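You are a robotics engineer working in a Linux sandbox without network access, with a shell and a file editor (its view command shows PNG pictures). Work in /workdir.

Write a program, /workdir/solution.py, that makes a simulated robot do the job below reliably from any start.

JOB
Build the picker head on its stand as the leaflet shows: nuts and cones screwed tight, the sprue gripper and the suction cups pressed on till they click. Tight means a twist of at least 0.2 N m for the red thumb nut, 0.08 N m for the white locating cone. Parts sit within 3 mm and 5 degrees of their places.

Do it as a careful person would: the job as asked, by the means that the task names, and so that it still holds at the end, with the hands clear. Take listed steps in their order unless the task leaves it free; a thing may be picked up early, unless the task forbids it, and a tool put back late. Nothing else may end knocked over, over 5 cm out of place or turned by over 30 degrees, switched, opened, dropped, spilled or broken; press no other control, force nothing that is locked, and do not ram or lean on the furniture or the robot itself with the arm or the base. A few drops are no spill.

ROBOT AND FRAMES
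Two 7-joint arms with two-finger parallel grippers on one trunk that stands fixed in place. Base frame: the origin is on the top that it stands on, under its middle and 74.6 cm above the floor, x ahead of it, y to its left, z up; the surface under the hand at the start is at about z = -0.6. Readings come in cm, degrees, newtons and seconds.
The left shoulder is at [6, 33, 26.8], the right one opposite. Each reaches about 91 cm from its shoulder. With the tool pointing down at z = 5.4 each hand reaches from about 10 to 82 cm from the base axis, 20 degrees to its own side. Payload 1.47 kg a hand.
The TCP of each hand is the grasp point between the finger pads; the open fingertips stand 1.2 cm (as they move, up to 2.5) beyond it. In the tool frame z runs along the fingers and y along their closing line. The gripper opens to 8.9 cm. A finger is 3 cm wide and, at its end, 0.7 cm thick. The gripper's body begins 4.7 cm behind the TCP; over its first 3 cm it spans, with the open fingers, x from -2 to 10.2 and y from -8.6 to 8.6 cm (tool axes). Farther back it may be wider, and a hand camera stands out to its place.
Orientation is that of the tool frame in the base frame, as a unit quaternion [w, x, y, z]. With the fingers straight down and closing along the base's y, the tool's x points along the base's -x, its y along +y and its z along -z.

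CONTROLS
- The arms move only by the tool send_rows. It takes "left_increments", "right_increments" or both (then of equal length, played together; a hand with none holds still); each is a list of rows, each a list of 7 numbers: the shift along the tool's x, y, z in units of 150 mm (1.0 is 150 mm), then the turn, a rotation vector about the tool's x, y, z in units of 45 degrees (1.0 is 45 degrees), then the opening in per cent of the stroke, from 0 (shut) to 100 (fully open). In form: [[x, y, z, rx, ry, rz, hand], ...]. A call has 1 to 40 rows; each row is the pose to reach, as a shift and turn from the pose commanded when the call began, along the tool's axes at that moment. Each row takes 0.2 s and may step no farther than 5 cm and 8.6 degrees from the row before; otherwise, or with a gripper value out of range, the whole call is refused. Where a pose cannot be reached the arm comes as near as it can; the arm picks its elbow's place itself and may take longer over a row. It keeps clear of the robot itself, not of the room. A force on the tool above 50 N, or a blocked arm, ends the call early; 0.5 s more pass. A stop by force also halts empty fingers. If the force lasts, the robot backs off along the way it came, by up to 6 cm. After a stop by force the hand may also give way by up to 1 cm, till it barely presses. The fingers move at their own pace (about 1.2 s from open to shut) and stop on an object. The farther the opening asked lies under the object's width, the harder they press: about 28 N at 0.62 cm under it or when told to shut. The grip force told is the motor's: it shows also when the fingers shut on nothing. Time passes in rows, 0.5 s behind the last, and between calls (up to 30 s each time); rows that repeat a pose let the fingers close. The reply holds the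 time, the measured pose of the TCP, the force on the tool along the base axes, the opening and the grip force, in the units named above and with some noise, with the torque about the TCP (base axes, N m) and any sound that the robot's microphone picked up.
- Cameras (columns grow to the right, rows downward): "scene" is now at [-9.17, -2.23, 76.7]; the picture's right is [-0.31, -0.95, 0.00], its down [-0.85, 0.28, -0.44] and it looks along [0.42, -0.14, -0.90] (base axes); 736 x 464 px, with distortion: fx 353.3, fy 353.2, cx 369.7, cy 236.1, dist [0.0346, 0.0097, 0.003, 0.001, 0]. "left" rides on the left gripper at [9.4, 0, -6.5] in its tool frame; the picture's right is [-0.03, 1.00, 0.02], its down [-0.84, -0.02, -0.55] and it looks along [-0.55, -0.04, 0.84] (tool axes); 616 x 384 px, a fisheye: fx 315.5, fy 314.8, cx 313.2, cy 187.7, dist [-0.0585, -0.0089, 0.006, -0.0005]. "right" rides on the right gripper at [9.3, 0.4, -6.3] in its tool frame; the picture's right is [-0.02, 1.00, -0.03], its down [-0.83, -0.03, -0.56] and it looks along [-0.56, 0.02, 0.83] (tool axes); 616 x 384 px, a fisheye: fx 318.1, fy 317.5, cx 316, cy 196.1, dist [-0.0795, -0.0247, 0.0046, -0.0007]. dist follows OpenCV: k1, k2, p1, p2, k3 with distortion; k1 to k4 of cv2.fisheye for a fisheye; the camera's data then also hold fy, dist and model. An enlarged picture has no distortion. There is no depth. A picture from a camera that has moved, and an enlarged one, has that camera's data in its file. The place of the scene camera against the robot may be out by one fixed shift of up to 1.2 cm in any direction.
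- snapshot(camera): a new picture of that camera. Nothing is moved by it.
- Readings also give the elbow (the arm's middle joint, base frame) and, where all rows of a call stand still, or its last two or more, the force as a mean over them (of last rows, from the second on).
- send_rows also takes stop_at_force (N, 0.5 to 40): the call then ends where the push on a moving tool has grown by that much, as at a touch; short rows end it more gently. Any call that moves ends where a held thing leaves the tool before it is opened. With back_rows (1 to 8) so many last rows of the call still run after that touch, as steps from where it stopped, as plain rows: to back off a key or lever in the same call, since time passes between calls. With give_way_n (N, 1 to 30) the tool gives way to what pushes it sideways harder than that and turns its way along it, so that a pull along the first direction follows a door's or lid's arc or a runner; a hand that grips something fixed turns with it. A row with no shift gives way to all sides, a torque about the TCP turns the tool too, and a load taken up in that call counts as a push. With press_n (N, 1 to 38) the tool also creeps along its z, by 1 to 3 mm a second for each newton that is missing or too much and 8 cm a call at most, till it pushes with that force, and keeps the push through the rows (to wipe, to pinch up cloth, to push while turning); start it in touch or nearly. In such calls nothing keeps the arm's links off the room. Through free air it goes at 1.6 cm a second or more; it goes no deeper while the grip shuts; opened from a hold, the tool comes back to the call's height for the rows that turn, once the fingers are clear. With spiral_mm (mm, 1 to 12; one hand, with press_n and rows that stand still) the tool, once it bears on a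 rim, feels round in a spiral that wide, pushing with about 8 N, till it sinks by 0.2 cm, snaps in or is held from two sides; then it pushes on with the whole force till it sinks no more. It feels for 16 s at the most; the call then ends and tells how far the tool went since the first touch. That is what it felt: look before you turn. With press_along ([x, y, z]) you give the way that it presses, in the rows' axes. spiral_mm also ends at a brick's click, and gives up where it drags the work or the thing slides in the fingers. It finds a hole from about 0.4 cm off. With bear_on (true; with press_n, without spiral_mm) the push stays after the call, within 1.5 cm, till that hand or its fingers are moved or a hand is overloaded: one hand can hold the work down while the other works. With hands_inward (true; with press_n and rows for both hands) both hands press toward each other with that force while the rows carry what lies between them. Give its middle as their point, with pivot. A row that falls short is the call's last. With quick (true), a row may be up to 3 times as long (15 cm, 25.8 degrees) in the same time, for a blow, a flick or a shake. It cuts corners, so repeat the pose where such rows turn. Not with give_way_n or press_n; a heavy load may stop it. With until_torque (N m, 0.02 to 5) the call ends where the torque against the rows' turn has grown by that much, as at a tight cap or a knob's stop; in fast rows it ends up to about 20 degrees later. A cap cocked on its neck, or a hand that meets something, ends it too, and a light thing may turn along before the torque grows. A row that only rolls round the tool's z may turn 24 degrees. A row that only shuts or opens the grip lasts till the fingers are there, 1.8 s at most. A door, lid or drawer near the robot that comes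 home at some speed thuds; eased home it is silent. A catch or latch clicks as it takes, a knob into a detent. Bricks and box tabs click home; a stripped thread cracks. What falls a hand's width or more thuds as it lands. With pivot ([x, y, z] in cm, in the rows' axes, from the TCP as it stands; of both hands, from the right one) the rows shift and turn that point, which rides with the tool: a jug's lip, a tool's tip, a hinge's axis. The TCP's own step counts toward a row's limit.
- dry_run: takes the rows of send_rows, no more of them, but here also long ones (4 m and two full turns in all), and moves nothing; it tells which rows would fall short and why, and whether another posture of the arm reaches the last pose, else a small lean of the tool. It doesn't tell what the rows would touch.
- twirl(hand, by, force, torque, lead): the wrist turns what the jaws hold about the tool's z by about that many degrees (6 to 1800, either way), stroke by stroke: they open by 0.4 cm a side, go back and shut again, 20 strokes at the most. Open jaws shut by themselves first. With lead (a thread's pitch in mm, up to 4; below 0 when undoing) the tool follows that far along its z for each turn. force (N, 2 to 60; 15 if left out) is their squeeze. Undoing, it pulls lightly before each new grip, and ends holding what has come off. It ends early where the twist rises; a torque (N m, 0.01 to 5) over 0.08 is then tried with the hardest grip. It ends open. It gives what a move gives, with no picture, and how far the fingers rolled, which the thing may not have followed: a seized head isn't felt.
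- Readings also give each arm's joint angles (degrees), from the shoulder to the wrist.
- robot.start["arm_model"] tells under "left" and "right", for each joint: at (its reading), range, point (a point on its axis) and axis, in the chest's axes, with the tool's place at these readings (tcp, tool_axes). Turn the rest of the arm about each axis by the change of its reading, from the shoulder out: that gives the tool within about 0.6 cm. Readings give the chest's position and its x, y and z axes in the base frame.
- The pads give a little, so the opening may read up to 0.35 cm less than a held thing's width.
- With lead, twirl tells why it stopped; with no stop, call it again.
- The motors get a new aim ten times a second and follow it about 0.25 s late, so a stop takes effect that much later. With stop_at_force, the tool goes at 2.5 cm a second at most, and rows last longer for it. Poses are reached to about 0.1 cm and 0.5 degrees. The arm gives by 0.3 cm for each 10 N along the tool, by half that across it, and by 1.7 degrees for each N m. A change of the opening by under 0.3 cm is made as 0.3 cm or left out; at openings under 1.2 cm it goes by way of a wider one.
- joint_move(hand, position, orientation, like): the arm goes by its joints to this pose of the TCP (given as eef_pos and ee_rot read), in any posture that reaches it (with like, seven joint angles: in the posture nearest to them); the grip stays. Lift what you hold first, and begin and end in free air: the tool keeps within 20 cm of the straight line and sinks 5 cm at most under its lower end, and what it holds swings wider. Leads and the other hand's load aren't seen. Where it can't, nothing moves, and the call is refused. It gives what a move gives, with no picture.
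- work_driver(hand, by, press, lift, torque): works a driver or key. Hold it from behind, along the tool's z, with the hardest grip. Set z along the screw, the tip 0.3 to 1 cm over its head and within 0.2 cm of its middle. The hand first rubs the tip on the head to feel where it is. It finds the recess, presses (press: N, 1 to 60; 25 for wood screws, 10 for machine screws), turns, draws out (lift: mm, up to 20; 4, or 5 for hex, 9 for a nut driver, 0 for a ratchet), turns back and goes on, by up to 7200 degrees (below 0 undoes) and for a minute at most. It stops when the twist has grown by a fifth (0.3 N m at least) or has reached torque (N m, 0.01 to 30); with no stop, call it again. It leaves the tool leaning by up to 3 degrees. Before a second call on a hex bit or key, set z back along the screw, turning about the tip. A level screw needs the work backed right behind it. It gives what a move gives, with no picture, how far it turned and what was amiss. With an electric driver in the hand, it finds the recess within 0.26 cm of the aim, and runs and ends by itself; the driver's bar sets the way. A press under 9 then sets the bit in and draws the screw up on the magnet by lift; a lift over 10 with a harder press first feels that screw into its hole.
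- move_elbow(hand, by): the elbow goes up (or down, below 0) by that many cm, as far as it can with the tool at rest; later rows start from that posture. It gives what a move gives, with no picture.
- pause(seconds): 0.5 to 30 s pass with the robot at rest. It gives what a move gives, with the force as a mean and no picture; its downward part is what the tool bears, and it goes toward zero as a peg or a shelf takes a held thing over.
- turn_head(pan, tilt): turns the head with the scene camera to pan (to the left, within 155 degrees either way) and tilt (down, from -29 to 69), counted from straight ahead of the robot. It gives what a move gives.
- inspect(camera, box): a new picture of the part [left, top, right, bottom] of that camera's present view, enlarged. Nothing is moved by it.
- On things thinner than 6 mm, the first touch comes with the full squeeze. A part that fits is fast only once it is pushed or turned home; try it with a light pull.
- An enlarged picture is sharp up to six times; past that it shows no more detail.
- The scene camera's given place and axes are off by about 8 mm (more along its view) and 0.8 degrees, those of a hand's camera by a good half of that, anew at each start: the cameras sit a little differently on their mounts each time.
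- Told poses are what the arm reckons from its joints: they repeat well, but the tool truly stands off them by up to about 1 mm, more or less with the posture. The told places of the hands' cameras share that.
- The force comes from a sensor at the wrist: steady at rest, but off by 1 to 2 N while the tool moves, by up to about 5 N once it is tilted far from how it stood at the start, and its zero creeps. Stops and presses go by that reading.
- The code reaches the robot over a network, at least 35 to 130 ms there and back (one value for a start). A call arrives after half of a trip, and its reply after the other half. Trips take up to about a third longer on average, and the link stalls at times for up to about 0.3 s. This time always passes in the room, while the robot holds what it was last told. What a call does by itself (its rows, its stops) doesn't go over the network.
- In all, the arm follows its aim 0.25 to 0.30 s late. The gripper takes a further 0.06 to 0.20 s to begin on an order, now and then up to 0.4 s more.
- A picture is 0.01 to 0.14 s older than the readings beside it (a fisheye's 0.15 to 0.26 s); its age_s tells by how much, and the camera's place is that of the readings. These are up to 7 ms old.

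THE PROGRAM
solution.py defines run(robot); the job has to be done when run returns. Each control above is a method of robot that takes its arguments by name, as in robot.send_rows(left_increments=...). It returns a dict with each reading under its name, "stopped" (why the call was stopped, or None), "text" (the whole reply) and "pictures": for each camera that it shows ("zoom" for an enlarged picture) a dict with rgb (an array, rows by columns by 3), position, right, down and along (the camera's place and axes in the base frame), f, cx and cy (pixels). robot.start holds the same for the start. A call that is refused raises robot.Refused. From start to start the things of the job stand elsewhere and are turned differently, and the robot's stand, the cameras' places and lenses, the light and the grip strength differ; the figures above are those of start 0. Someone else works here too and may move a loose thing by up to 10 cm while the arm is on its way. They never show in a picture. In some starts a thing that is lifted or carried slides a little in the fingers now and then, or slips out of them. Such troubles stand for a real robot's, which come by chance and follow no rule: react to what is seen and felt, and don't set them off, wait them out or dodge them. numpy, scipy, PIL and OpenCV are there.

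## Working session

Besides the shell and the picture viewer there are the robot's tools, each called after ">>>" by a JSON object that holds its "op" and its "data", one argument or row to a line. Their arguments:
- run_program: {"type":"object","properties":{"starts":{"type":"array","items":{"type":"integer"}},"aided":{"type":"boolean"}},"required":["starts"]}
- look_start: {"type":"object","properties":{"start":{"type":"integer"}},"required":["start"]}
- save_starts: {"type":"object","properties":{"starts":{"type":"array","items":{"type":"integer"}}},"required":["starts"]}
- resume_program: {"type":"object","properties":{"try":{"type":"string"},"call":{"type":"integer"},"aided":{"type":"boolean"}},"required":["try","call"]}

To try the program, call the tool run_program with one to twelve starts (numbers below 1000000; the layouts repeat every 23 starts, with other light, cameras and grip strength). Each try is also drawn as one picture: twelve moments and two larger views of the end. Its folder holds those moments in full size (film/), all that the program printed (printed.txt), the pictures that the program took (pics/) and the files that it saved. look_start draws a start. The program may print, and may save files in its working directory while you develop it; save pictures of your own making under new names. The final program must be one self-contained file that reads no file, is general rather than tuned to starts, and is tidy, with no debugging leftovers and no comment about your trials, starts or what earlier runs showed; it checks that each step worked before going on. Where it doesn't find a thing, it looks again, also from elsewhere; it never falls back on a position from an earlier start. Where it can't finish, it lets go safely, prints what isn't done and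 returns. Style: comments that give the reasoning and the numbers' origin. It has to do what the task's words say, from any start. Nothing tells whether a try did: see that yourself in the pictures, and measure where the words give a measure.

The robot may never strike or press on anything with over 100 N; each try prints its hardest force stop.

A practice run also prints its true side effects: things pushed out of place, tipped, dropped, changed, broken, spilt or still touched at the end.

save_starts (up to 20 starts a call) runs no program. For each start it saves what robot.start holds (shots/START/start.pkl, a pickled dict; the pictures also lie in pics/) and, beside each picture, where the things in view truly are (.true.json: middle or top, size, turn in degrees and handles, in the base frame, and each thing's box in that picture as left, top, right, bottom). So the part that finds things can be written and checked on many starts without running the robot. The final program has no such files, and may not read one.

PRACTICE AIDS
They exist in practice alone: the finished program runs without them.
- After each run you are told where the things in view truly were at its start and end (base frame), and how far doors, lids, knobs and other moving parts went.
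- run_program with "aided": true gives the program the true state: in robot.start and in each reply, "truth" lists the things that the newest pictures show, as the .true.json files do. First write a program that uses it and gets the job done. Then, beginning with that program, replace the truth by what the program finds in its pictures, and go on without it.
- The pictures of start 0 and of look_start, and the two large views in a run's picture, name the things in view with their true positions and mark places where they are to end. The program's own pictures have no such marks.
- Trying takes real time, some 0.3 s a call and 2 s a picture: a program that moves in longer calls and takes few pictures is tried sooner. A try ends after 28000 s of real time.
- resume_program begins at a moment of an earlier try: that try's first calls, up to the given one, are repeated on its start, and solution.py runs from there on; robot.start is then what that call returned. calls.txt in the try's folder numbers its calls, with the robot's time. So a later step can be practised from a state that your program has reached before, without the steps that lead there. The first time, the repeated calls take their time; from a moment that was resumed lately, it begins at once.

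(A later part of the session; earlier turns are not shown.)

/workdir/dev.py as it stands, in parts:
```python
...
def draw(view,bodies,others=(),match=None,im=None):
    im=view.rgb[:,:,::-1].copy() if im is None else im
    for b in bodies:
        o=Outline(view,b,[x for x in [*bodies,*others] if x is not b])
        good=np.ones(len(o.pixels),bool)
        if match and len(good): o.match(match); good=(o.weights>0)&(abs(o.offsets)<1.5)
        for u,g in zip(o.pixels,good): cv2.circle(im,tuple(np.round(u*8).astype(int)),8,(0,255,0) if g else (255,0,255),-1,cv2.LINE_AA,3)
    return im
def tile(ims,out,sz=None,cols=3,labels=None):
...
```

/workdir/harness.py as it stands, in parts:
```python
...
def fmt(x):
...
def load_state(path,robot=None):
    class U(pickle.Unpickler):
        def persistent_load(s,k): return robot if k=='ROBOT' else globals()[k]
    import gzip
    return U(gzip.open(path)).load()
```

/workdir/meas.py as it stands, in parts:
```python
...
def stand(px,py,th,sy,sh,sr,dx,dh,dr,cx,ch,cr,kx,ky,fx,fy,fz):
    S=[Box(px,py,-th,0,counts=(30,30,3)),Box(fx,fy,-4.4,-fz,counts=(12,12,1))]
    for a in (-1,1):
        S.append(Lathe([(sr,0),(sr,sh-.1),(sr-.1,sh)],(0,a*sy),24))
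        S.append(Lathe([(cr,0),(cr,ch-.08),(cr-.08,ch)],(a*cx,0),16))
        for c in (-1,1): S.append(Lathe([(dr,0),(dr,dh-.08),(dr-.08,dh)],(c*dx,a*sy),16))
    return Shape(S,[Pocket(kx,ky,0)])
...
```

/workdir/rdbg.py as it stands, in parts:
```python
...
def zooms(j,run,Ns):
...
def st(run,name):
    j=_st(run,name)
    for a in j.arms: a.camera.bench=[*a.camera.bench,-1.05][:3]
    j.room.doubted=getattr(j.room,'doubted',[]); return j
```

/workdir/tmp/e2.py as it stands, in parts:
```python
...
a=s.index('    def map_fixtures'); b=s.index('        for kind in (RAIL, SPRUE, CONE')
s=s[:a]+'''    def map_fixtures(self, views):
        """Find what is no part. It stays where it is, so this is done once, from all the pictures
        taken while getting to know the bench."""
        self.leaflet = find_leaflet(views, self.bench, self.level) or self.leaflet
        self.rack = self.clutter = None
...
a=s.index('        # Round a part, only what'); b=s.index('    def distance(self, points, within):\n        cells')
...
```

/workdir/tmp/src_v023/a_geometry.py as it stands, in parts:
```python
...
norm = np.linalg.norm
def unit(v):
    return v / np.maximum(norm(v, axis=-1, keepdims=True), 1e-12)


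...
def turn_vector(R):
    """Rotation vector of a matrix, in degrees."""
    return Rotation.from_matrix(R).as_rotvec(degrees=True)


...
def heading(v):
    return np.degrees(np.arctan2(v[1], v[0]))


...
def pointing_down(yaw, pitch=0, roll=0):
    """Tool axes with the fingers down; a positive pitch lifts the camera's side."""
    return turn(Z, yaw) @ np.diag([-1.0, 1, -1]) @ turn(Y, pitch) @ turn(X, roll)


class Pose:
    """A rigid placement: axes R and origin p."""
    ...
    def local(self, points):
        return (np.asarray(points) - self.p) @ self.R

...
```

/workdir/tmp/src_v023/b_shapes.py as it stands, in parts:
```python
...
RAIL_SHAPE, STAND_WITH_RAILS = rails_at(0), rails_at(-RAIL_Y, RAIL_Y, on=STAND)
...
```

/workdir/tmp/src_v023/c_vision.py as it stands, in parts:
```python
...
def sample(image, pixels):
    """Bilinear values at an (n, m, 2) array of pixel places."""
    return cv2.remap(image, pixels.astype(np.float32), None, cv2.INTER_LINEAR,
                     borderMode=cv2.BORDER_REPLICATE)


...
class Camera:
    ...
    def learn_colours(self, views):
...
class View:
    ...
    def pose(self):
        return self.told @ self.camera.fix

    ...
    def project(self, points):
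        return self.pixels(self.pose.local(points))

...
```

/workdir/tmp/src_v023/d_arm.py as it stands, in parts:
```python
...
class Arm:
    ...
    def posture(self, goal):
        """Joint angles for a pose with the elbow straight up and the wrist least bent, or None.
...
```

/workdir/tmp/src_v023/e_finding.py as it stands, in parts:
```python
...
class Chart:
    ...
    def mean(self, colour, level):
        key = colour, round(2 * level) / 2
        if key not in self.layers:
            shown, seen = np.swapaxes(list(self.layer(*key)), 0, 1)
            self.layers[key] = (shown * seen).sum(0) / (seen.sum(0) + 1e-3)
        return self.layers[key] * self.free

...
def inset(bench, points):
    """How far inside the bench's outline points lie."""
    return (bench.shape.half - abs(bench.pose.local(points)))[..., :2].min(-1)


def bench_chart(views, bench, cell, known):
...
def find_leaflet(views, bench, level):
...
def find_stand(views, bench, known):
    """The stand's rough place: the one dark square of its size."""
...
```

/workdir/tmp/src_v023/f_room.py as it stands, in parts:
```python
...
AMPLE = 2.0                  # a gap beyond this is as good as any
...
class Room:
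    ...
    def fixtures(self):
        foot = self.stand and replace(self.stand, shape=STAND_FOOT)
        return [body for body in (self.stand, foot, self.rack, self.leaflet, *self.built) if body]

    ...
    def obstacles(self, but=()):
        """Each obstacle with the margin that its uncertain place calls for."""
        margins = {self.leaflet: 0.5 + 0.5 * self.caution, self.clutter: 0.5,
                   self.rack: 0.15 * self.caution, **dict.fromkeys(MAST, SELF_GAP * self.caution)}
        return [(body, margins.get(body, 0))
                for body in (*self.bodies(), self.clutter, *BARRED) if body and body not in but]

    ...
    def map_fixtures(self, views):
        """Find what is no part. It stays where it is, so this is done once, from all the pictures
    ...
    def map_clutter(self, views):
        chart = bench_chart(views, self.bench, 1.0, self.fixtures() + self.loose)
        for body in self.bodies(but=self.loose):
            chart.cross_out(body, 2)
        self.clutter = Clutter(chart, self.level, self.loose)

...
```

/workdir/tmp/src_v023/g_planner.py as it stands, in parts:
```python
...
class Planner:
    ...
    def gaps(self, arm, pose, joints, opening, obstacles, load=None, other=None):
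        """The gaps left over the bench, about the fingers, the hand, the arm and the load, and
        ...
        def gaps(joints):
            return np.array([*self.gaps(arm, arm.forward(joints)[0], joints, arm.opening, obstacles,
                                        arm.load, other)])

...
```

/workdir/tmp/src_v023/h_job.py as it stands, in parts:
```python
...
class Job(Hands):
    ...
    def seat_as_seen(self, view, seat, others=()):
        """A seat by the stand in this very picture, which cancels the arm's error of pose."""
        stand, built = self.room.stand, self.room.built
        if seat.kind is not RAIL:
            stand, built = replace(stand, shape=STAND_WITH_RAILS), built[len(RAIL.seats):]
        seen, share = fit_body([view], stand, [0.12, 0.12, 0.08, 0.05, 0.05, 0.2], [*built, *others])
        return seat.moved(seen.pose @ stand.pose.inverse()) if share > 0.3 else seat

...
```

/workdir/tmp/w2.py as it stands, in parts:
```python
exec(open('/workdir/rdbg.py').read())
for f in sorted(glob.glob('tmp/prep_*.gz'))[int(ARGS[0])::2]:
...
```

```bash
cd /workdir && grep -E "~ seat_as_seen" runs/023_start34/log.txt | awk '{print $NF}' | tr '\n' ' '; echo; grep -H -E "~ seat_as_seen.*share 0\.[0-6]" runs/0{17,19,23}_*/log.txt | cut -c1-200; cat > tmp/w3.py <<'E'
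exec(open('/workdir/rdbg.py').read())
run='023_start34'; j=st(run,'f8'); V=zooms(j,run,[831,843,844])
st_=replace(j.room.stand,shape=STAND_WITH_RAILS)
tile([draw(v,[st_,*j.room.built[2:]],match=3) for v in V],'tmp/w3.png',cols=3)
E
python3 tmp/w3.py
```

```text
0.93 0.92 0.93 0.82 0.95 0.89 0.86 0.86 0.89 0.93 0.93 0.88 0.86 0.85 0.88 0.91 0.91 0.83 0.84 0.84 0.80 0.79 0.34 0.28 0.33 0.90 0.81 0.81 0.73 0.74 0.75 0.34 0.94 0.35 0.88 0.94 0.82 0.83 0.84 0.85 0.96 0.95 0.96 
runs/023_start34/log.txt: ~ seat_as_seen body@[27.46 -17.97 3.50]y93.5k0.976 moved [0.01 -0.05 0.03] [-0.00 -0.00 0.02] share 0.34
runs/023_start34/log.txt: ~ seat_as_seen body@[27.44 -17.98 3.47]y93.5k0.976 moved [-0.01 -0.05 0.00] [-0.00 0.00 -0.01] share 0.28
runs/023_start34/log.txt: ~ seat_as_seen body@[27.44 -17.88 3.49]y93.5k0.976 moved [-0.00 0.04 0.02] [0.00 -0.00 -0.02] share 0.33
runs/023_start34/log.txt: ~ seat_as_seen body@[27.51 -17.90 3.46]y93.5k0.976 moved [0.07 0.02 -0.01] [-0.00 -0.00 -0.01] share 0.34
runs/023_start34/log.txt: ~ seat_as_seen body@[27.48 -17.91 3.47]y93.5k0.976 moved [0.03 0.01 -0.00] [0.00 -0.00 -0.02] share 0.35
```

View /workdir/tmp/w3.png

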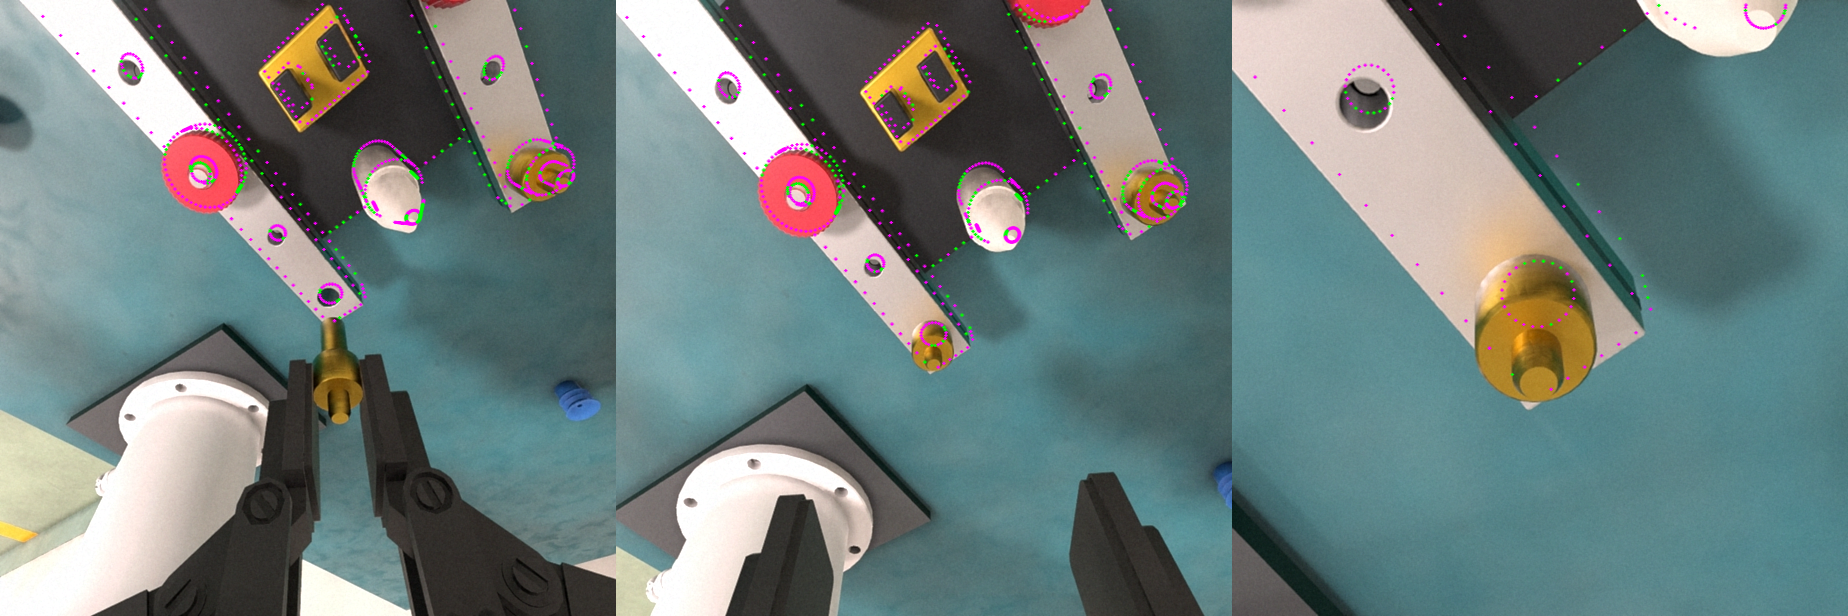

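```bash
cd /workdir && grep -B1 -E "~ seat_as_seen" runs/023_start34/log.txt | grep -v '^--' | paste - - | sed -E 's/ +\. ([0-9]+) .*inspect (.) .*moved/\1 \2/' | cut -c1-100 | paste - - ; grep -B2 -E "sight_stand|adjust_cameras" runs/023_start34/log.txt | grep -E "sight|adjust|inspect" | cut -c1-150; cat > tmp/w4.py <<'E'
exec(open('/workdir/rdbg.py').read())
for run in sorted(glob.glob('runs/023_*')+glob.glob('runs/022_start34')+glob.glob('runs/019_start11')):
    j=st(run[5:],'f0'); print(run,[(fmt(a.camera.fix.p),fmt(turn_vector(a.camera.fix.R))) for a in j.arms],fmt(j.room.stand))
E
python3 tmp/w4.py
```

```text
105 R [-0.07 -0.05 -0.02] [0.00 -0.00 0.04] share 0.93	372 R [-0.06 -0.03 -0.01] [0.00 -0.00 0.01] share 0.92
383 R [-0.04 -0.02 -0.01] [0.00 -0.00 0.03] share 0.93	404 R [-0.00 0.01 0.00] [0.00 0.00 0.01] share 0.82
416 R [0.03 0.02 -0.00] [0.00 0.00 -0.02] share 0.95	435 R [-0.01 -0.01 0.05] [-0.00 0.00 -0.03] share 0.89
446 R [-0.03 -0.02 0.01] [-0.00 0.00 -0.02] share 0.86	460 R [-0.03 -0.01 0.01] [-0.00 0.00 -0.01] share 0.86
485 L [-0.19 0.11 0.08] [-0.01 -0.01 -0.00] share 0.89	495 L [-0.13 0.09 0.07] [-0.01 -0.00 0.01] share 0.93
509 L [-0.12 0.06 0.05] [-0.01 -0.00 0.01] share 0.93	565 L [-0.15 -0.16 0.04] [0.00 0.00 0.10] share 0.88
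575 L [-0.12 -0.11 0.05] [0.00 0.00 0.07] share 0.86	588 L [-0.13 -0.12 0.03] [0.00 0.00 0.05] share 0.85
640 L [0.07 0.19 0.07] [-0.01 -0.00 0.05] share 0.88	651 L [0.06 0.16 0.02] [-0.01 -0.00 0.03] share 0.91
664 L [0.05 0.14 0.03] [-0.01 -0.00 0.04] share 0.91	745 L [0.03 0.18 0.07] [-0.01 -0.00 0.03] share 0.83
755 L [0.01 0.16 0.03] [-0.01 -0.00 0.04] share 0.84	777 L [0.04 0.16 0.01] [-0.01 -0.00 0.06] share 0.84
799 L [0.06 -0.12 0.11] [0.01 -0.00 -0.04] share 0.80	810 L [0.00 -0.11 0.08] [0.00 -0.00 -0.06] share 0.79
831 L [0.01 -0.05 0.03] [-0.00 -0.00 0.02] share 0.34	843 L [-0.01 -0.05 0.00] [-0.00 0.00 -0.01] share 0.28
902 L [-0.00 0.04 0.02] [0.00 -0.00 -0.02] share 0.33	913 L [0.12 0.05 0.03] [-0.00 0.00 0.04] share 0.90
956 L [-0.04 0.13 0.07] [-0.00 -0.00 -0.11] share 0.81	968 L [-0.02 0.12 0.05] [-0.00 -0.00 -0.07] share 0.81
987 L [0.05 -0.11 0.08] [0.00 -0.00 -0.07] share 0.73	997 L [0.04 -0.06 0.06] [0.00 -0.00 -0.10] share 0.74
1019 L [0.01 -0.11 0.07] [0.00 -0.00 -0.09] share 0.75	1049 L [0.07 0.02 -0.01] [-0.00 -0.00 -0.01] share 0.34
1139 L [-0.21 0.02 0.05] [0.00 -0.00 0.02] share 0.94	1149 L [0.03 0.01 -0.00] [0.00 -0.00 -0.02] share 0.35
1174 L [-0.17 -0.01 0.04] [-0.00 -0.00 0.01] share 0.88	1199 R [-0.02 -0.07 -0.00] [-0.00 0.00 -0.01] share 0.94
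1209 R [-0.02 -0.07 -0.02] [-0.00 -0.00 0.02] share 0.82	1228 R [-0.01 -0.04 -0.01] [-0.00 0.00 0.00] share 0.83
1259 L [-0.02 0.13 0.06] [-0.00 -0.00 -0.07] share 0.84	1329 L [-0.02 0.12 0.07] [-0.00 -0.00 -0.09] share 0.85
1379 R [0.02 -0.02 0.02] [-0.00 -0.00 -0.05] share 0.96	1389 R [0.01 -0.04 0.02] [-0.00 -0.00 -0.03] share 0.95
1410 R [0.02 -0.01 0.02] [-0.00 -0.00 -0.05] share 0.96	
 . 43 inspect R {'box': [186, 31, 394, 239]}
 ~ sight_stand body@[27.22 -18.49 3.87]y93.6k0.987 moved [0.02 0.06 -0.13] [-0.72 0.06 -0.40] share 0.84
 ~ sight_stand body@[27.42 -18.76 4.03]y-176.3k1.120 moved [0.02 -0.01 0.03] [-0.31 -0.07 -0.26] share 0.28
 . 48 inspect R {'box': [194, 28, 385, 220]}
 ~ sight_stand body@[28.07 -17.79 3.53]y93.5k1.000 moved [0.04 0.09 -0.34] [0.55 -0.45 -0.14] share 0.82
 . 52 inspect R {'box': [187, 34, 394, 242]}
 ~ sight_stand body@[27.56 -17.55 2.94]y93.5k1.013 moved [-0.11 -0.18 -0.59] [1.03 0.08 0.09] share 0.88
 . 55 inspect R {'box': [192, 29, 389, 226]}
 ~ sight_stand body@[27.58 -17.31 2.64]y93.6k1.027 moved [0.02 0.04 -0.30] [-0.43 0.11 0.01] share 0.83
 . 62 inspect L {'box': [191, 0, 380, 188]}
 ~ sight_stand body@[27.37 -17.10 3.34]y93.5k0.960 moved [-0.03 0.04 -0.66] [-0.15 -0.05 -0.07] share 0.77
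 . 68 inspect L {'box': [203, 0, 368, 164]}
 ~ sight_stand body@[27.08 -18.64 2.91]y93.5k0.973 moved [0.12 0.07 -0.43] [-0.36 0.64 -0.01] share 0.77
 < adjust_cameras  = body@[27.44 -17.92 3.55]y93.5k0.974
 < adjust_cameras  = body@[27.45 -17.92 3.47]y93.5k0.976
runs/019_start11 [('[-0.41 0.06 -0.48]', '[0.20 -0.04 0.08]'), ('[-0.09 -0.06 0.25]', '[-0.10 0.06 -0.11]')] body@[27.41 -17.95 3.54]y93.4k0.970
runs/022_start34 [('[-0.46 -0.18 -0.71]', '[0.28 -0.19 -0.09]'), ('[0.00 0.02 0.82]', '[-0.66 -0.06 0.03]')] body@[27.44 -17.92 3.46]y93.5k0.975
runs/023_start23 [('[-0.27 0.10 0.32]', '[-0.03 0.04 0.29]'), ('[0.04 0.24 -0.23]', '[0.19 0.42 -0.02]')] body@[27.84 -18.87 3.79]y87.7k1.006
runs/023_start25 [('[-0.11 0.18 0.39]', '[0.13 -0.42 -0.22]'), ('[-0.60 -0.06 -0.25]', '[-0.18 0.35 0.08]')] body@[25.98 14.56 4.01]y45.6k1.059
runs/023_start27 [('[-0.32 0.63 -0.79]', '[-0.21 -0.14 -0.27]'), ('[0.06 -0.23 -1.01]', '[-0.39 -0.23 0.05]')] body@[19.97 -16.22 4.05]y85.0k0.921
runs/023_start28 [('[-0.06 0.37 -0.28]', '[0.06 0.13 0.21]'), ('[-0.29 0.11 1.08]', '[0.18 0.35 0.09]')] body@[26.82 -18.27 4.17]y90.2k1.073
runs/023_start31 [('[-0.38 0.22 -0.19]', '[-0.23 -0.10 -0.07]'), ('[-0.15 0.17 0.32]', '[0.02 0.08 0.10]')] body@[23.78 -20.96 4.33]y85.8k1.045
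runs/023_start32 [('[0.27 -0.19 0.38]', '[-0.33 0.34 -0.10]'), ('[-0.14 -0.35 -0.49]', '[0.02 -0.14 0.15]')] body@[24.18 -20.70 3.94]y88.5k1.021
runs/023_start34 [('[-0.49 -0.15 -0.72]', '[0.31 -0.15 -0.05]'), ('[-0.03 0.04 0.81]', '[-0.63 -0.04 0.03]')] body@[27.45 -17.92 3.47]y93.5k0.976
runs/023_start7 [('[-0.12 0.15 0.84]', '[-0.19 0.46 0.07]'), ('[-0.24 0.66 -0.06]', '[0.17 -0.04 0.19]')] body@[28.11 -25.51 3.76]y94.4k1.009
```

```bash
cd /workdir && python3 - <<'E'
import re,glob,numpy as np
for f in sorted(glob.glob('runs/017_*/log.txt')+glob.glob('runs/019_*/log.txt')+glob.glob('runs/023_*/log.txt')):
    on=0;seq=[];arm=None;mv={'L':[],'R':[]}
    for l in open(f):
        if '> calibrate' in l: on=1
        if '> feel_plate' in l: on=0
        if m:=re.search(r'> go_to_any (.)',l): arm=m[1]
        if m:=re.search(r'inspect (.) ',l): arm=m[1]
        if on and '< go_to_any' in l: seq.append(arm if 'True' in l else '-')
        if m:=re.search(r'~ seat_as_seen.*moved \[(.*?)\]',l): mv[arm].append(np.linalg.norm(np.array(m[1].split(),float)[:2]))
    print(f.split('/')[1].ljust(12),''.join(seq[:6]),''.join(seq[6:]),{k:(len(v),round(float(np.mean(v)),2),round(float(max(v)),2)) for k,v in mv.items() if v})
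E
```

```text
017_start0   RRRRRR LLLL-L {'L': (29, 0.05, 0.09), 'R': (10, 0.07, 0.09)}
017_start1   RRRRRR LLLLLL {'L': (23, 0.05, 0.08), 'R': (16, 0.06, 0.11)}
017_start3   R-RRRR L-LLL- {'L': (30, 0.07, 0.13), 'R': (11, 0.1, 0.15)}
017_start5   RRRRRR LLLL-L {'L': (27, 0.06, 0.11), 'R': (12, 0.04, 0.07)}
017_start6   RRRRRR LLLLLL {'L': (7, 0.02, 0.03), 'R': (32, 0.02, 0.04)}
017_start7   RRRRRR LLLLLL {'L': (28, 0.06, 0.14), 'R': (15, 0.06, 0.08)}
017_start8   RRRRRR LLLL-L {'L': (36, 0.04, 0.08), 'R': (4, 0.04, 0.05)}
017_start9   -RRRRR --L-L- {'L': (32, 0.06, 0.11), 'R': (7, 0.03, 0.05)}
019_start10  R-R-R- L-L-L- {'L': (24, 0.09, 0.13), 'R': (16, 0.06, 0.11)}
019_start11  R-RRR- L-LLL- {'L': (26, 0.06, 0.09), 'R': (13, 0.07, 0.1)}
019_start2   LLLLLL RRRRRR {'L': (17, 0.04, 0.07), 'R': (24, 0.04, 0.08)}
019_start26  R-RRR- L-LLL- {'L': (31, 0.1, 0.16), 'R': (8, 0.04, 0.05)}
019_start30  RRRRRR LLLLLL {'L': (23, 0.06, 0.13), 'R': (16, 0.06, 0.1)}
019_start4   RRRRRR LLLL-L {'L': (31, 0.03, 0.06), 'R': (8, 0.05, 0.09)}
019_start48  LLLLLL RRRRRR {'L': (19, 0.09, 0.13), 'R': (20, 0.05, 0.07)}
019_start52  RRRRRR LLLLLL {'L': (12, 0.04, 0.06), 'R': (27, 0.04, 0.08)}
023_start23  RRRRRR LLLL-L {'L': (27, 0.03, 0.06), 'R': (15, 0.04, 0.06)}
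023_start25  LLLLLL RRRRRR {'L': (14, 0.05, 0.07), 'R': (31, 0.04, 0.08)}
023_start27  RRRRRR LLLLLL {'L': (37, 0.02, 0.05), 'R': (2, 0.03, 0.03)}
023_start28  RRRRRR LLLLLL {'L': (24, 0.04, 0.07), 'R': (17, 0.04, 0.08)}
023_start31  R-R-R- L-LL-- {'L': (37, 0.04, 0.08), 'R': (6, 0.06, 0.09)}
023_start32  RRRRRR LLLL-L {'L': (31, 0.04, 0.07), 'R': (13, 0.03, 0.05)}
023_start34  R-RRR- --L-L- {'L': (29, 0.14, 0.22), 'R': (14, 0.04, 0.09)}
023_start7   RRRRRR LLLLLL {'L': (30, 0.06, 0.1), 'R': (13, 0.08, 0.11)}
```

```bash
cd /workdir && python3 lg.py 023_start34 55 70 all | grep -v "^ *~" | cut -c1-200; echo; python3 lg.py 017_start9 58 72 all | grep -v "^ *~" | cut -c1-200
```

```text
. 55 inspect R {box: [192 29 389 226]}
. 56 snapshot R
> go_to_any R
< go_to_any  = False
> go_to_any L
< go_to_any  = False
> go_to_any L
< go_to_any  = False
> go_to_any L
 < route L = ([50 3 0 106 21 68 -84])
 < route R = ([-60 -14 -0 103 0 91 0])
 . 57 79.6 joint_move R [32.42 -44.71 35.76] F [0.2 0.3 0.2] w 8.88 0.0 [-31 -38 -1 129 10 88 -43]
 . 58 82.1 joint_move R [26.02 -67.56 39.99] F [0.1 0.0 -0.1] w 8.88 0.0 [-61 -14 1 103 0 91 -0]
 . 59 84.9 joint_move L [44.26 29.76 31.98] F [0.0 0.2 0.0] w 8.88 0.1 [4 -13 2 114 -2 85 18]
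 . 60 87.8 joint_move L [33.05 -10.84 29.40] F [-1.4 0.2 0.1] w 8.88 0.2 [49 3 1 106 21 68 -84]
< go_to_any  = True
. 62 inspect L {box: [191 0 380 188]}
. 63 snapshot L
> go_to_any L
< go_to_any  = False
> go_to_any L
 < route L = ([87 17 0 79 -19 89 106])
 < route R = ([-15 -40 -0 122 0 97 0])
 . 64 93.0 joint_move R [32.02 -53.05 40.78] F [0.3 -0.1 -0.2] w 8.88 0.0 [-38 -26 0 112 -0 94 -0]
 . 65 94.3 joint_move R [31.06 -39.81 40.01] F [0.2 0.0 0.0] w 8.88 0.0 [-15 -40 -0 122 -0 97 0]
 . 66 98.9 joint_move L [17.04 -20.52 33.40] F [0.0 -0.2 -1.0] w 8.88 0.2 [87 18 0 78 -19 90 106]
< go_to_any  = True
. 68 inspect L {box: [203 0 368 164]}
. 69 snapshot L
> go_to_any L
< go_to_any  = False
< adjust_cameras  = body@[27.44 -17.92 3.55]y93.5k0.974
> feel_plate 
 > approach L[27.44 -17.92 7.19]y-147p0o3.6c1.1
 . 70 103.3 rows L 1 [17.04 -20.52 33.40] F [-0.1 -0.1 -0.9] w 3.55 0.0
 < route L = ([67 21 0 105 -0 55 101])

. 59 inspect R {box: [193 0 393 200]}
. 60 snapshot R
> go_to_any R
 < route R = ([34 -54 0 156 -0 78 -139])
 . 61 74.7 joint_move R [25.17 -25.63 25.42] F [0.1 -0.2 -0.2] w 8.88 0.0 [12 -54 -1 154 8 85 -125]
 . 62 76.0 joint_move R [24.31 -20.59 23.83] F [-0.1 0.0 -0.2] w 8.88 0.1 [36 -54 -1 156 -1 78 -138]
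< go_to_any  = True
. 64 inspect R {box: [177 0 410 233]}
> go_to_any L
< go_to_any  = False
> go_to_any L
< go_to_any  = False
> go_to_any L
 < route R = ([-90 -14 -0 103 -0 91 0])
 . 65 80.3 joint_move R [33.40 -36.60 30.74] F [-0.2 0.0 -0.4] w 8.88 0.0 [-5 -40 -2 138 -2 82 -91]
 . 66 82.0 joint_move R [28.17 -58.34 36.17] F [0.1 -0.1 -0.7] w 8.88 0.0 [-48 -27 -1 121 -0 86 -46]
 . 67 83.8 joint_move R [5.94 -73.01 39.98] F [0.0 -0.2 -0.3] w 8.88 0.0 [-87 -13 -3 103 -1 91 1]
 < route L = ([71 -15 0 128 0 47 -0])
 . 68 85.7 joint_move L [39.48 40.46 32.30] F [-0.1 0.4 0.2] w 8.88 0.0 [-2 -25 1 126 -17 83 81]
 . 69 88.0 joint_move L [41.20 11.67 30.06] F [0.2 0.1 -0.1] w 8.88 0.0 [33 -20 2 127 -8 65 40]
 . 70 90.4 joint_move L [21.17 -12.19 29.38] F [0.2 0.3 -0.1] w 8.88 0.0 [69 -15 2 128 1 47 -0]
< go_to_any  = True
. 72 inspect L {box: [191 41 384 234]}
```

```bash
cd /workdir && cat dbg.py; cat > tmp/w5.py <<'E'
exec(open('/workdir/rdbg.py').read())
def first_state(run):
    j=st(run,'f0'); Ns=[]
    for l in open(f'runs/{run}/log.txt'):
        if '> calibrate' in l: break
        if m:=re.search(r'\. (\d+) .*snapshot [LR]',l): Ns.append(int(m[1]))
    j.final=copy.copy(j.room); j.fixes=[a.camera.fix for a in j.arms]
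    for a in j.arms: a.camera.fix=Pose()
    V=zooms(j,run,Ns); room=j.room
    for a in j.arms: a.camera.learn_colours([v for v in V if v.camera is a.camera])
    room.loose=[]; room.rack=room.clutter=room.stand=None
    room.leaflet=find_leaflet(V,room.bench,0); room.stand=find_stand(V,room.bench,room.fixtures()); room.level=0
    room.map_clutter(V); j.link.readings={**j.link.readings,**V[-1].rd}
    return j,V
def show(room,V):
    c=room.clutter; h=c.heights
    ch=bench_chart(V,room.bench,.25,[])
    num=sum(sample(v.rgb.astype(np.float32),v.project(ch.places))*(w:=(sample(m,v.project(ch.places))*unit(v.pose.p-ch.places)[...,2]**16)[...,None]) for v,m in zip(V,ch.masks)); den=sum((sample(m,v.project(ch.places))*unit(v.pose.p-ch.places)[...,2]**16)[...,None] for v,m in zip(V,ch.masks))
    im=np.ascontiguousarray((num/(den+1e-9))[...,::-1].astype(np.uint8))
    for i,k in zip(*np.nonzero(h)): cv2.circle(im,(4*int(k),4*int(i)),1,(0,0,255) if h[i,k]>12 else (0,255,255) if h[i,k]>6 else (0,255,0),-1)
    return np.ascontiguousarray(im[::-1,::-1])
if ARGS:
    ims=[]
    for run in ARGS:
        j,V=first_state(run); ims.append(show(j.room,V))
    tile(ims,'tmp/w5.png',cols=2,labels=ARGS)
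E
python3 tmp/w5.py 023_start34 017_start9 019_start10 023_start31
```

```text
import sys
def use(run):
    sys.argv[1:]=[run]; exec(open('/workdir/replay.py').read(),globals())
def st(run,name):
    import os
    p=f'/workdir/runs/{run}/{name}.gz'; return load_state(p if os.path.exists(p) else f'/workdir/runs/{run}/replay/{name}.gz')
def why(j,arm,q,opening=None,load=None):
    pl=j.planner; o=pl.other(arm); T=arm.forward(q)[0]; f,p=pl.hand(T,opening or arm.opening); g=arm.balls(q); G=dict(fing=f,palm=p,up=g[1],fore=g[2],wrist=g[3]); out=[]
    if load: G['load']=balls(load.moved(T).skin(.6),0)
    for n,b in G.items():
        for ob,m in j.room.obstacles():
            v=j.room.gap(b,[(ob,m)])
            if v<1.5 and v<j.room.gap(b,[]): out.append(f"{n}-{'clutter' if isinstance(ob,Clutter) else fmt(ob)}:{v:.1f}")
        for w,v in dict(wall=j.room.gap(b,[]),floor=j.room.floor_gap(b),other=ball_gap(b,pl.whole_arm(o,o.joints))).items():
            if v<1.5: out.append(f'{n}-{w}:{v:.1f}')
        if n in('fing','palm','load'):
            for w,x in zip(('col','up','fore'),g):
                if ball_gap(b,x)<1.5: out.append(f'{n}-{w}:{ball_gap(b,x):.1f}')
    return out
def wide_views(j,run,upto=1e9,frm=0):
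    """Fisheye views of a run, with the job's cameras."""
    out=[];n=-1;rd={};keep=j.link.readings
    for c,a,r in records('/workdir/runs/'+run):
        if isinstance(r,str): continue
        n+=1; rd={**rd,**r}
        if n>upto: break
        if c=='snapshot' and a['camera']!='scene' and n>=frm:
            j.link.readings=rd; v=j.view(decode(r)['pictures'][a['camera']],j.arms[a['camera']=='right'].camera); v.n=n; v.truth=r.get('truth'); out.append(v)
    j.link.readings=keep; return out
def readings(run,upto):
    n=-1;rd={}
    for c,a,r in records('/workdir/runs/'+run):
        if isinstance(r,str): continue
        n+=1; rd={**rd,**r}
        if n>=upto: return rd
```

View /workdir/tmp/w5.png

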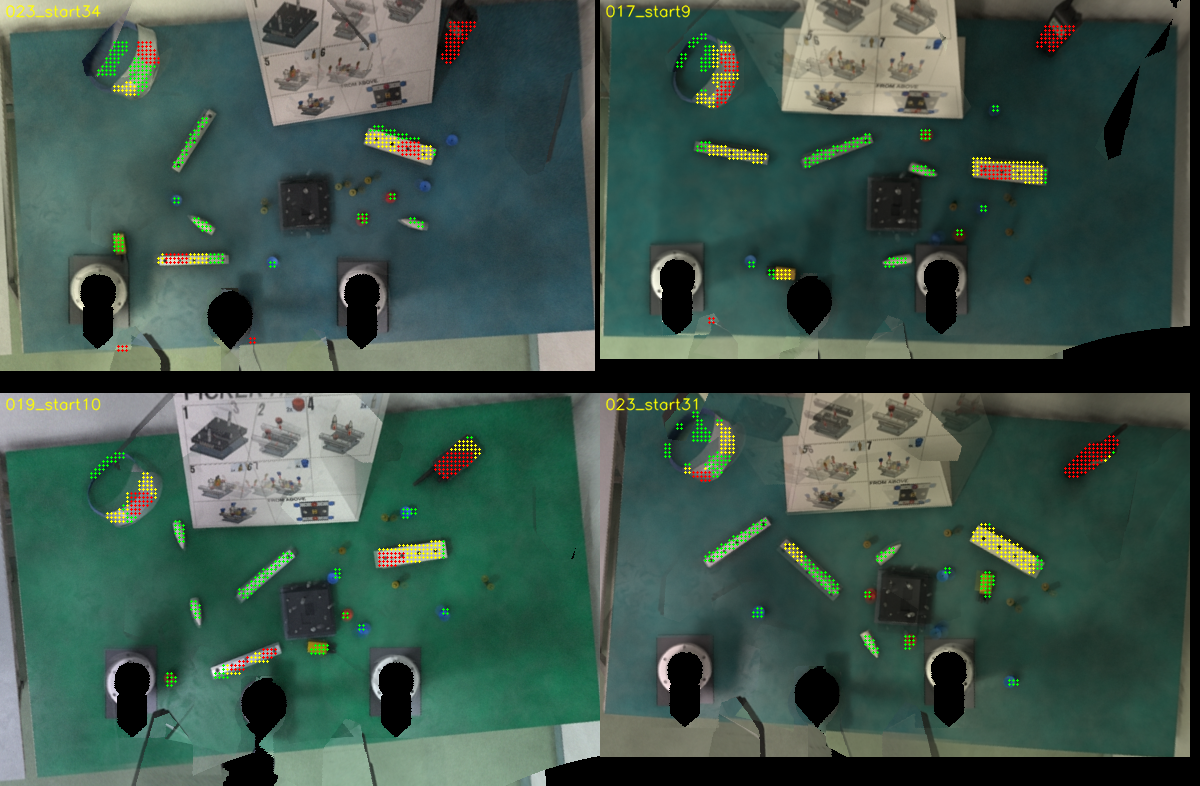

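```bash
cd /workdir && cat > tmp/w6.py <<'E'
import sys; RUNS=sys.argv[1:]; sys.argv[1:]=[]
exec(open('/workdir/tmp/w5.py').read())
import collections
for run in RUNS:
    j,V=first_state(run); print(run,fmt(j.room.stand))
    for arm in j.arms:
        for yaw,height,pitch in ((-140, 24, 10), (-85, 9, 0), (-20, 27, 20), (20, 12, 0),(85, 26, 20), (140, 9, 0)):
            point=j.room.stand.pose.p; y=yaw+heading(point-arm.shoulder)+180; C=collections.Counter()
            for up in (0,6,12):
                for spin in (0,20,-20,40,-40):
                    P=Pose(pointing_down(y+spin,pitch),point)@Pose(p=-(height+up)*Z); q=arm.posture(P)
                    if q is None: C['noIK']+=1; continue
                    g=np.array(list(j.planner.gaps(arm,P,q,8.9,j.room.obstacles())))
                    C['ok' if g.min()>=AMPLE else f"{g.argmin()}:"+','.join(sorted({w.rsplit(':',1)[0][:22] for w in why(j,arm,q,8.9) if 'other' not in w}))]+=1
            if not C['ok']: print(' ',arm.name,yaw,height,dict(C.most_common(4)))
E
python3 tmp/w6.py 023_start34 017_start9 019_start10 023_start31 | cut -c1-260
```

```text
023_start34 body@[27.40 -18.14 4.00]y94.0k1.000
  left -140 24 {'3:': 8, 'noIK': 7}
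  left -85 9 {'3:': 15}
  left 20 12 {'3:': 15}
  left 140 9 {'3:': 12, 'noIK': 3}
  right -85 9 {'2:': 15}
  right 140 9 {'2:': 12, 'noIK': 3}
017_start9 body@[24.13 -20.97 4.00]y88.0k1.000Traceback (most recent call last):
  File "/workdir/tmp/w6.py", line 13, in <module>
    g=np.array(list(j.planner.gaps(arm,P,q,8.9,j.room.obstacles())))
                                               ~~~~~~~~~~~~~~~~^^
  File "/workdir/src/f_room.py", line 33, in obstacles
    margins = {self.leaflet: 0.5 + 0.5 * self.caution, self.clutter: 0.5,
                                         ^^^^^^^^^^^^
AttributeError: 'Room' object has no attribute 'caution'
```

```bash
cd /workdir && sed -i "s/j.room.doubted=getattr(j.room,'doubted',\[\]); return j/j.room.doubted=getattr(j.room,'doubted',[]); j.room.caution=getattr(j.room,'caution',1.0); return j/" rdbg.py && sed -i 's/f"{g.argmin()}:"/f"{g.argmin()}={g.min():.8f}:"/' tmp/w6.py && python3 tmp/w6.py 023_start34 017_start9 019_start10 023_start31 | cut -c1-260
```

```text
023_start34 body@[27.40 -18.14 4.00]y94.0k1.000
  left -140 24 {'noIK': 7, '3=1.50244970:': 1, '3=1.56151934:': 1, '3=1.43908997:': 1}
  left -85 9 {'3=1.38850279:': 15}
  left 20 12 {'3=1.38850327:': 15}
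  left 140 9 {'3=1.38850327:': 12, 'noIK': 3}
  right -85 9 {'2=2.00000000:': 15}
  right 140 9 {'2=2.00000000:': 12, 'noIK': 3}
017_start9 body@[24.13 -20.97 4.00]y88.0k1.000
  left -140 24 {'noIK': 8, '3=0.67822380:up-clutter': 1, '3=0.58207150:up-clutter': 1, '3=0.83430643:up-clutter': 1}
  left -85 9 {'3=1.03401585:': 10, '3=1.03401537:': 5}
  left 20 12 {'3=1.03401060:': 15}
  left 140 9 {'3=1.03401060:': 12, 'noIK': 3}
  right -85 9 {'1=2.00000000:': 15}
  right 20 12 {'1=2.00000000:': 15}
  right 140 9 {'1=2.00000000:': 12, 'noIK': 3}
019_start10 body@[23.09 -10.86 4.00]y97.0k1.000
  left -85 9 {'2=2.00000000:': 15}
  left 20 12 {'2=2.00000000:': 15}
  left 140 9 {'2=2.00000000:': 12, 'noIK': 3}
  right -85 9 {'2=2.00000000:': 15}
  right 20 12 {'2=2.00000000:': 15}
  right 140 9 {'2=2.00000000:': 10, 'noIK': 3, '2=-0.12344475:palm-clutter': 1, '2=1.63063149:': 1}
023_start31 body@[23.79 -21.22 4.00]y85.0k1.000
  left -85 9 {'2=2.00000000:': 15}
  left 140 9 {'2=2.00000000:': 12, 'noIK': 3}
  right -85 9 {'2=2.00000000:': 15}
  right 140 9 {'2=2.00000000:': 12, 'noIK': 3}
```

```bash
cd /workdir; cat > tmp/w7.py <<'E'
import sys; K=int(sys.argv[1]); sys.argv[1:]=[]
exec(open('/workdir/tmp/w5.py').read())
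for f in sorted(glob.glob('tmp/prep_*.gz'))[K::2]:
    run=f[9:-3]
    j=load_state(f); j.room.doubted=[]; j.room.caution=1.0
    for a in j.arms: a.camera.learn_colours([v for v in j.V if v.camera is a.camera][:4])
    j.room.loose=[]; j.room.map_fixtures(list(j.V)); c=j.room.clutter
    lab,n=ndimage.label(c.heights>0,np.ones((3,3))); out=[]
    for k in range(1,n+1):
        p=c.places[lab==k].mean(0); h=c.heights[lab==k].max()
        if j.room.bench.pose.local(p)[0]<15: out.append(f'({p[0]:.0f},{p[1]:.0f})n{(lab==k).sum()}h{h}in{inset(j.room.bench,p):.0f}')
    print(run,len(j.room.loose),*out,flush=True)
E
(timeout 570 python3 tmp/w7.py 0 > tmp/w2a.txt 2>&1 & timeout 570 python3 tmp/w7.py 1 > tmp/w2b.txt 2>&1; wait; cat tmp/w2a.txt tmp/w2b.txt)
```

```text
017_start0 15
017_start3 15
017_start6 15
017_start8 15 (-6,-10)n20h2in4
019_start10 15 (-6,-6)n4h3in6
019_start2 15
019_start30 15 (-13,39)n6h23in2 (-12,32)n10h23in2 (-11,22)n4h23in2
019_start48 15
021_start23 15
021_start27 15 (-20,-72)n12h23in2 (-19,-64)n16h23in2
021_start29 15 (-6,-5)n4h2in4
021_start32 15 (-6,-12)n11h2in5
022_start23 15
022_start25 15 (50,76)n20h4in8
022_start3 15 (-11,-79)n4h6in2 (-6,-8)n6h2in3
022_start34 15
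017_start1 15
017_start5 15
017_start7 15
017_start9 15 (-6,-12)n27h2in5 (-5,24)n4h3in5 (0,-15)n4h2in11
019_start11 15 (3,-13)n4h2in12
019_start26 15 (-3,-8)n6h2in6
019_start4 15
019_start52 15
021_start25 15 (51,76)n26h5in7
021_start28 15
021_start31 15
021_start33 15
022_start24 15
022_start29 15
022_start31 15
022_start7 15
```

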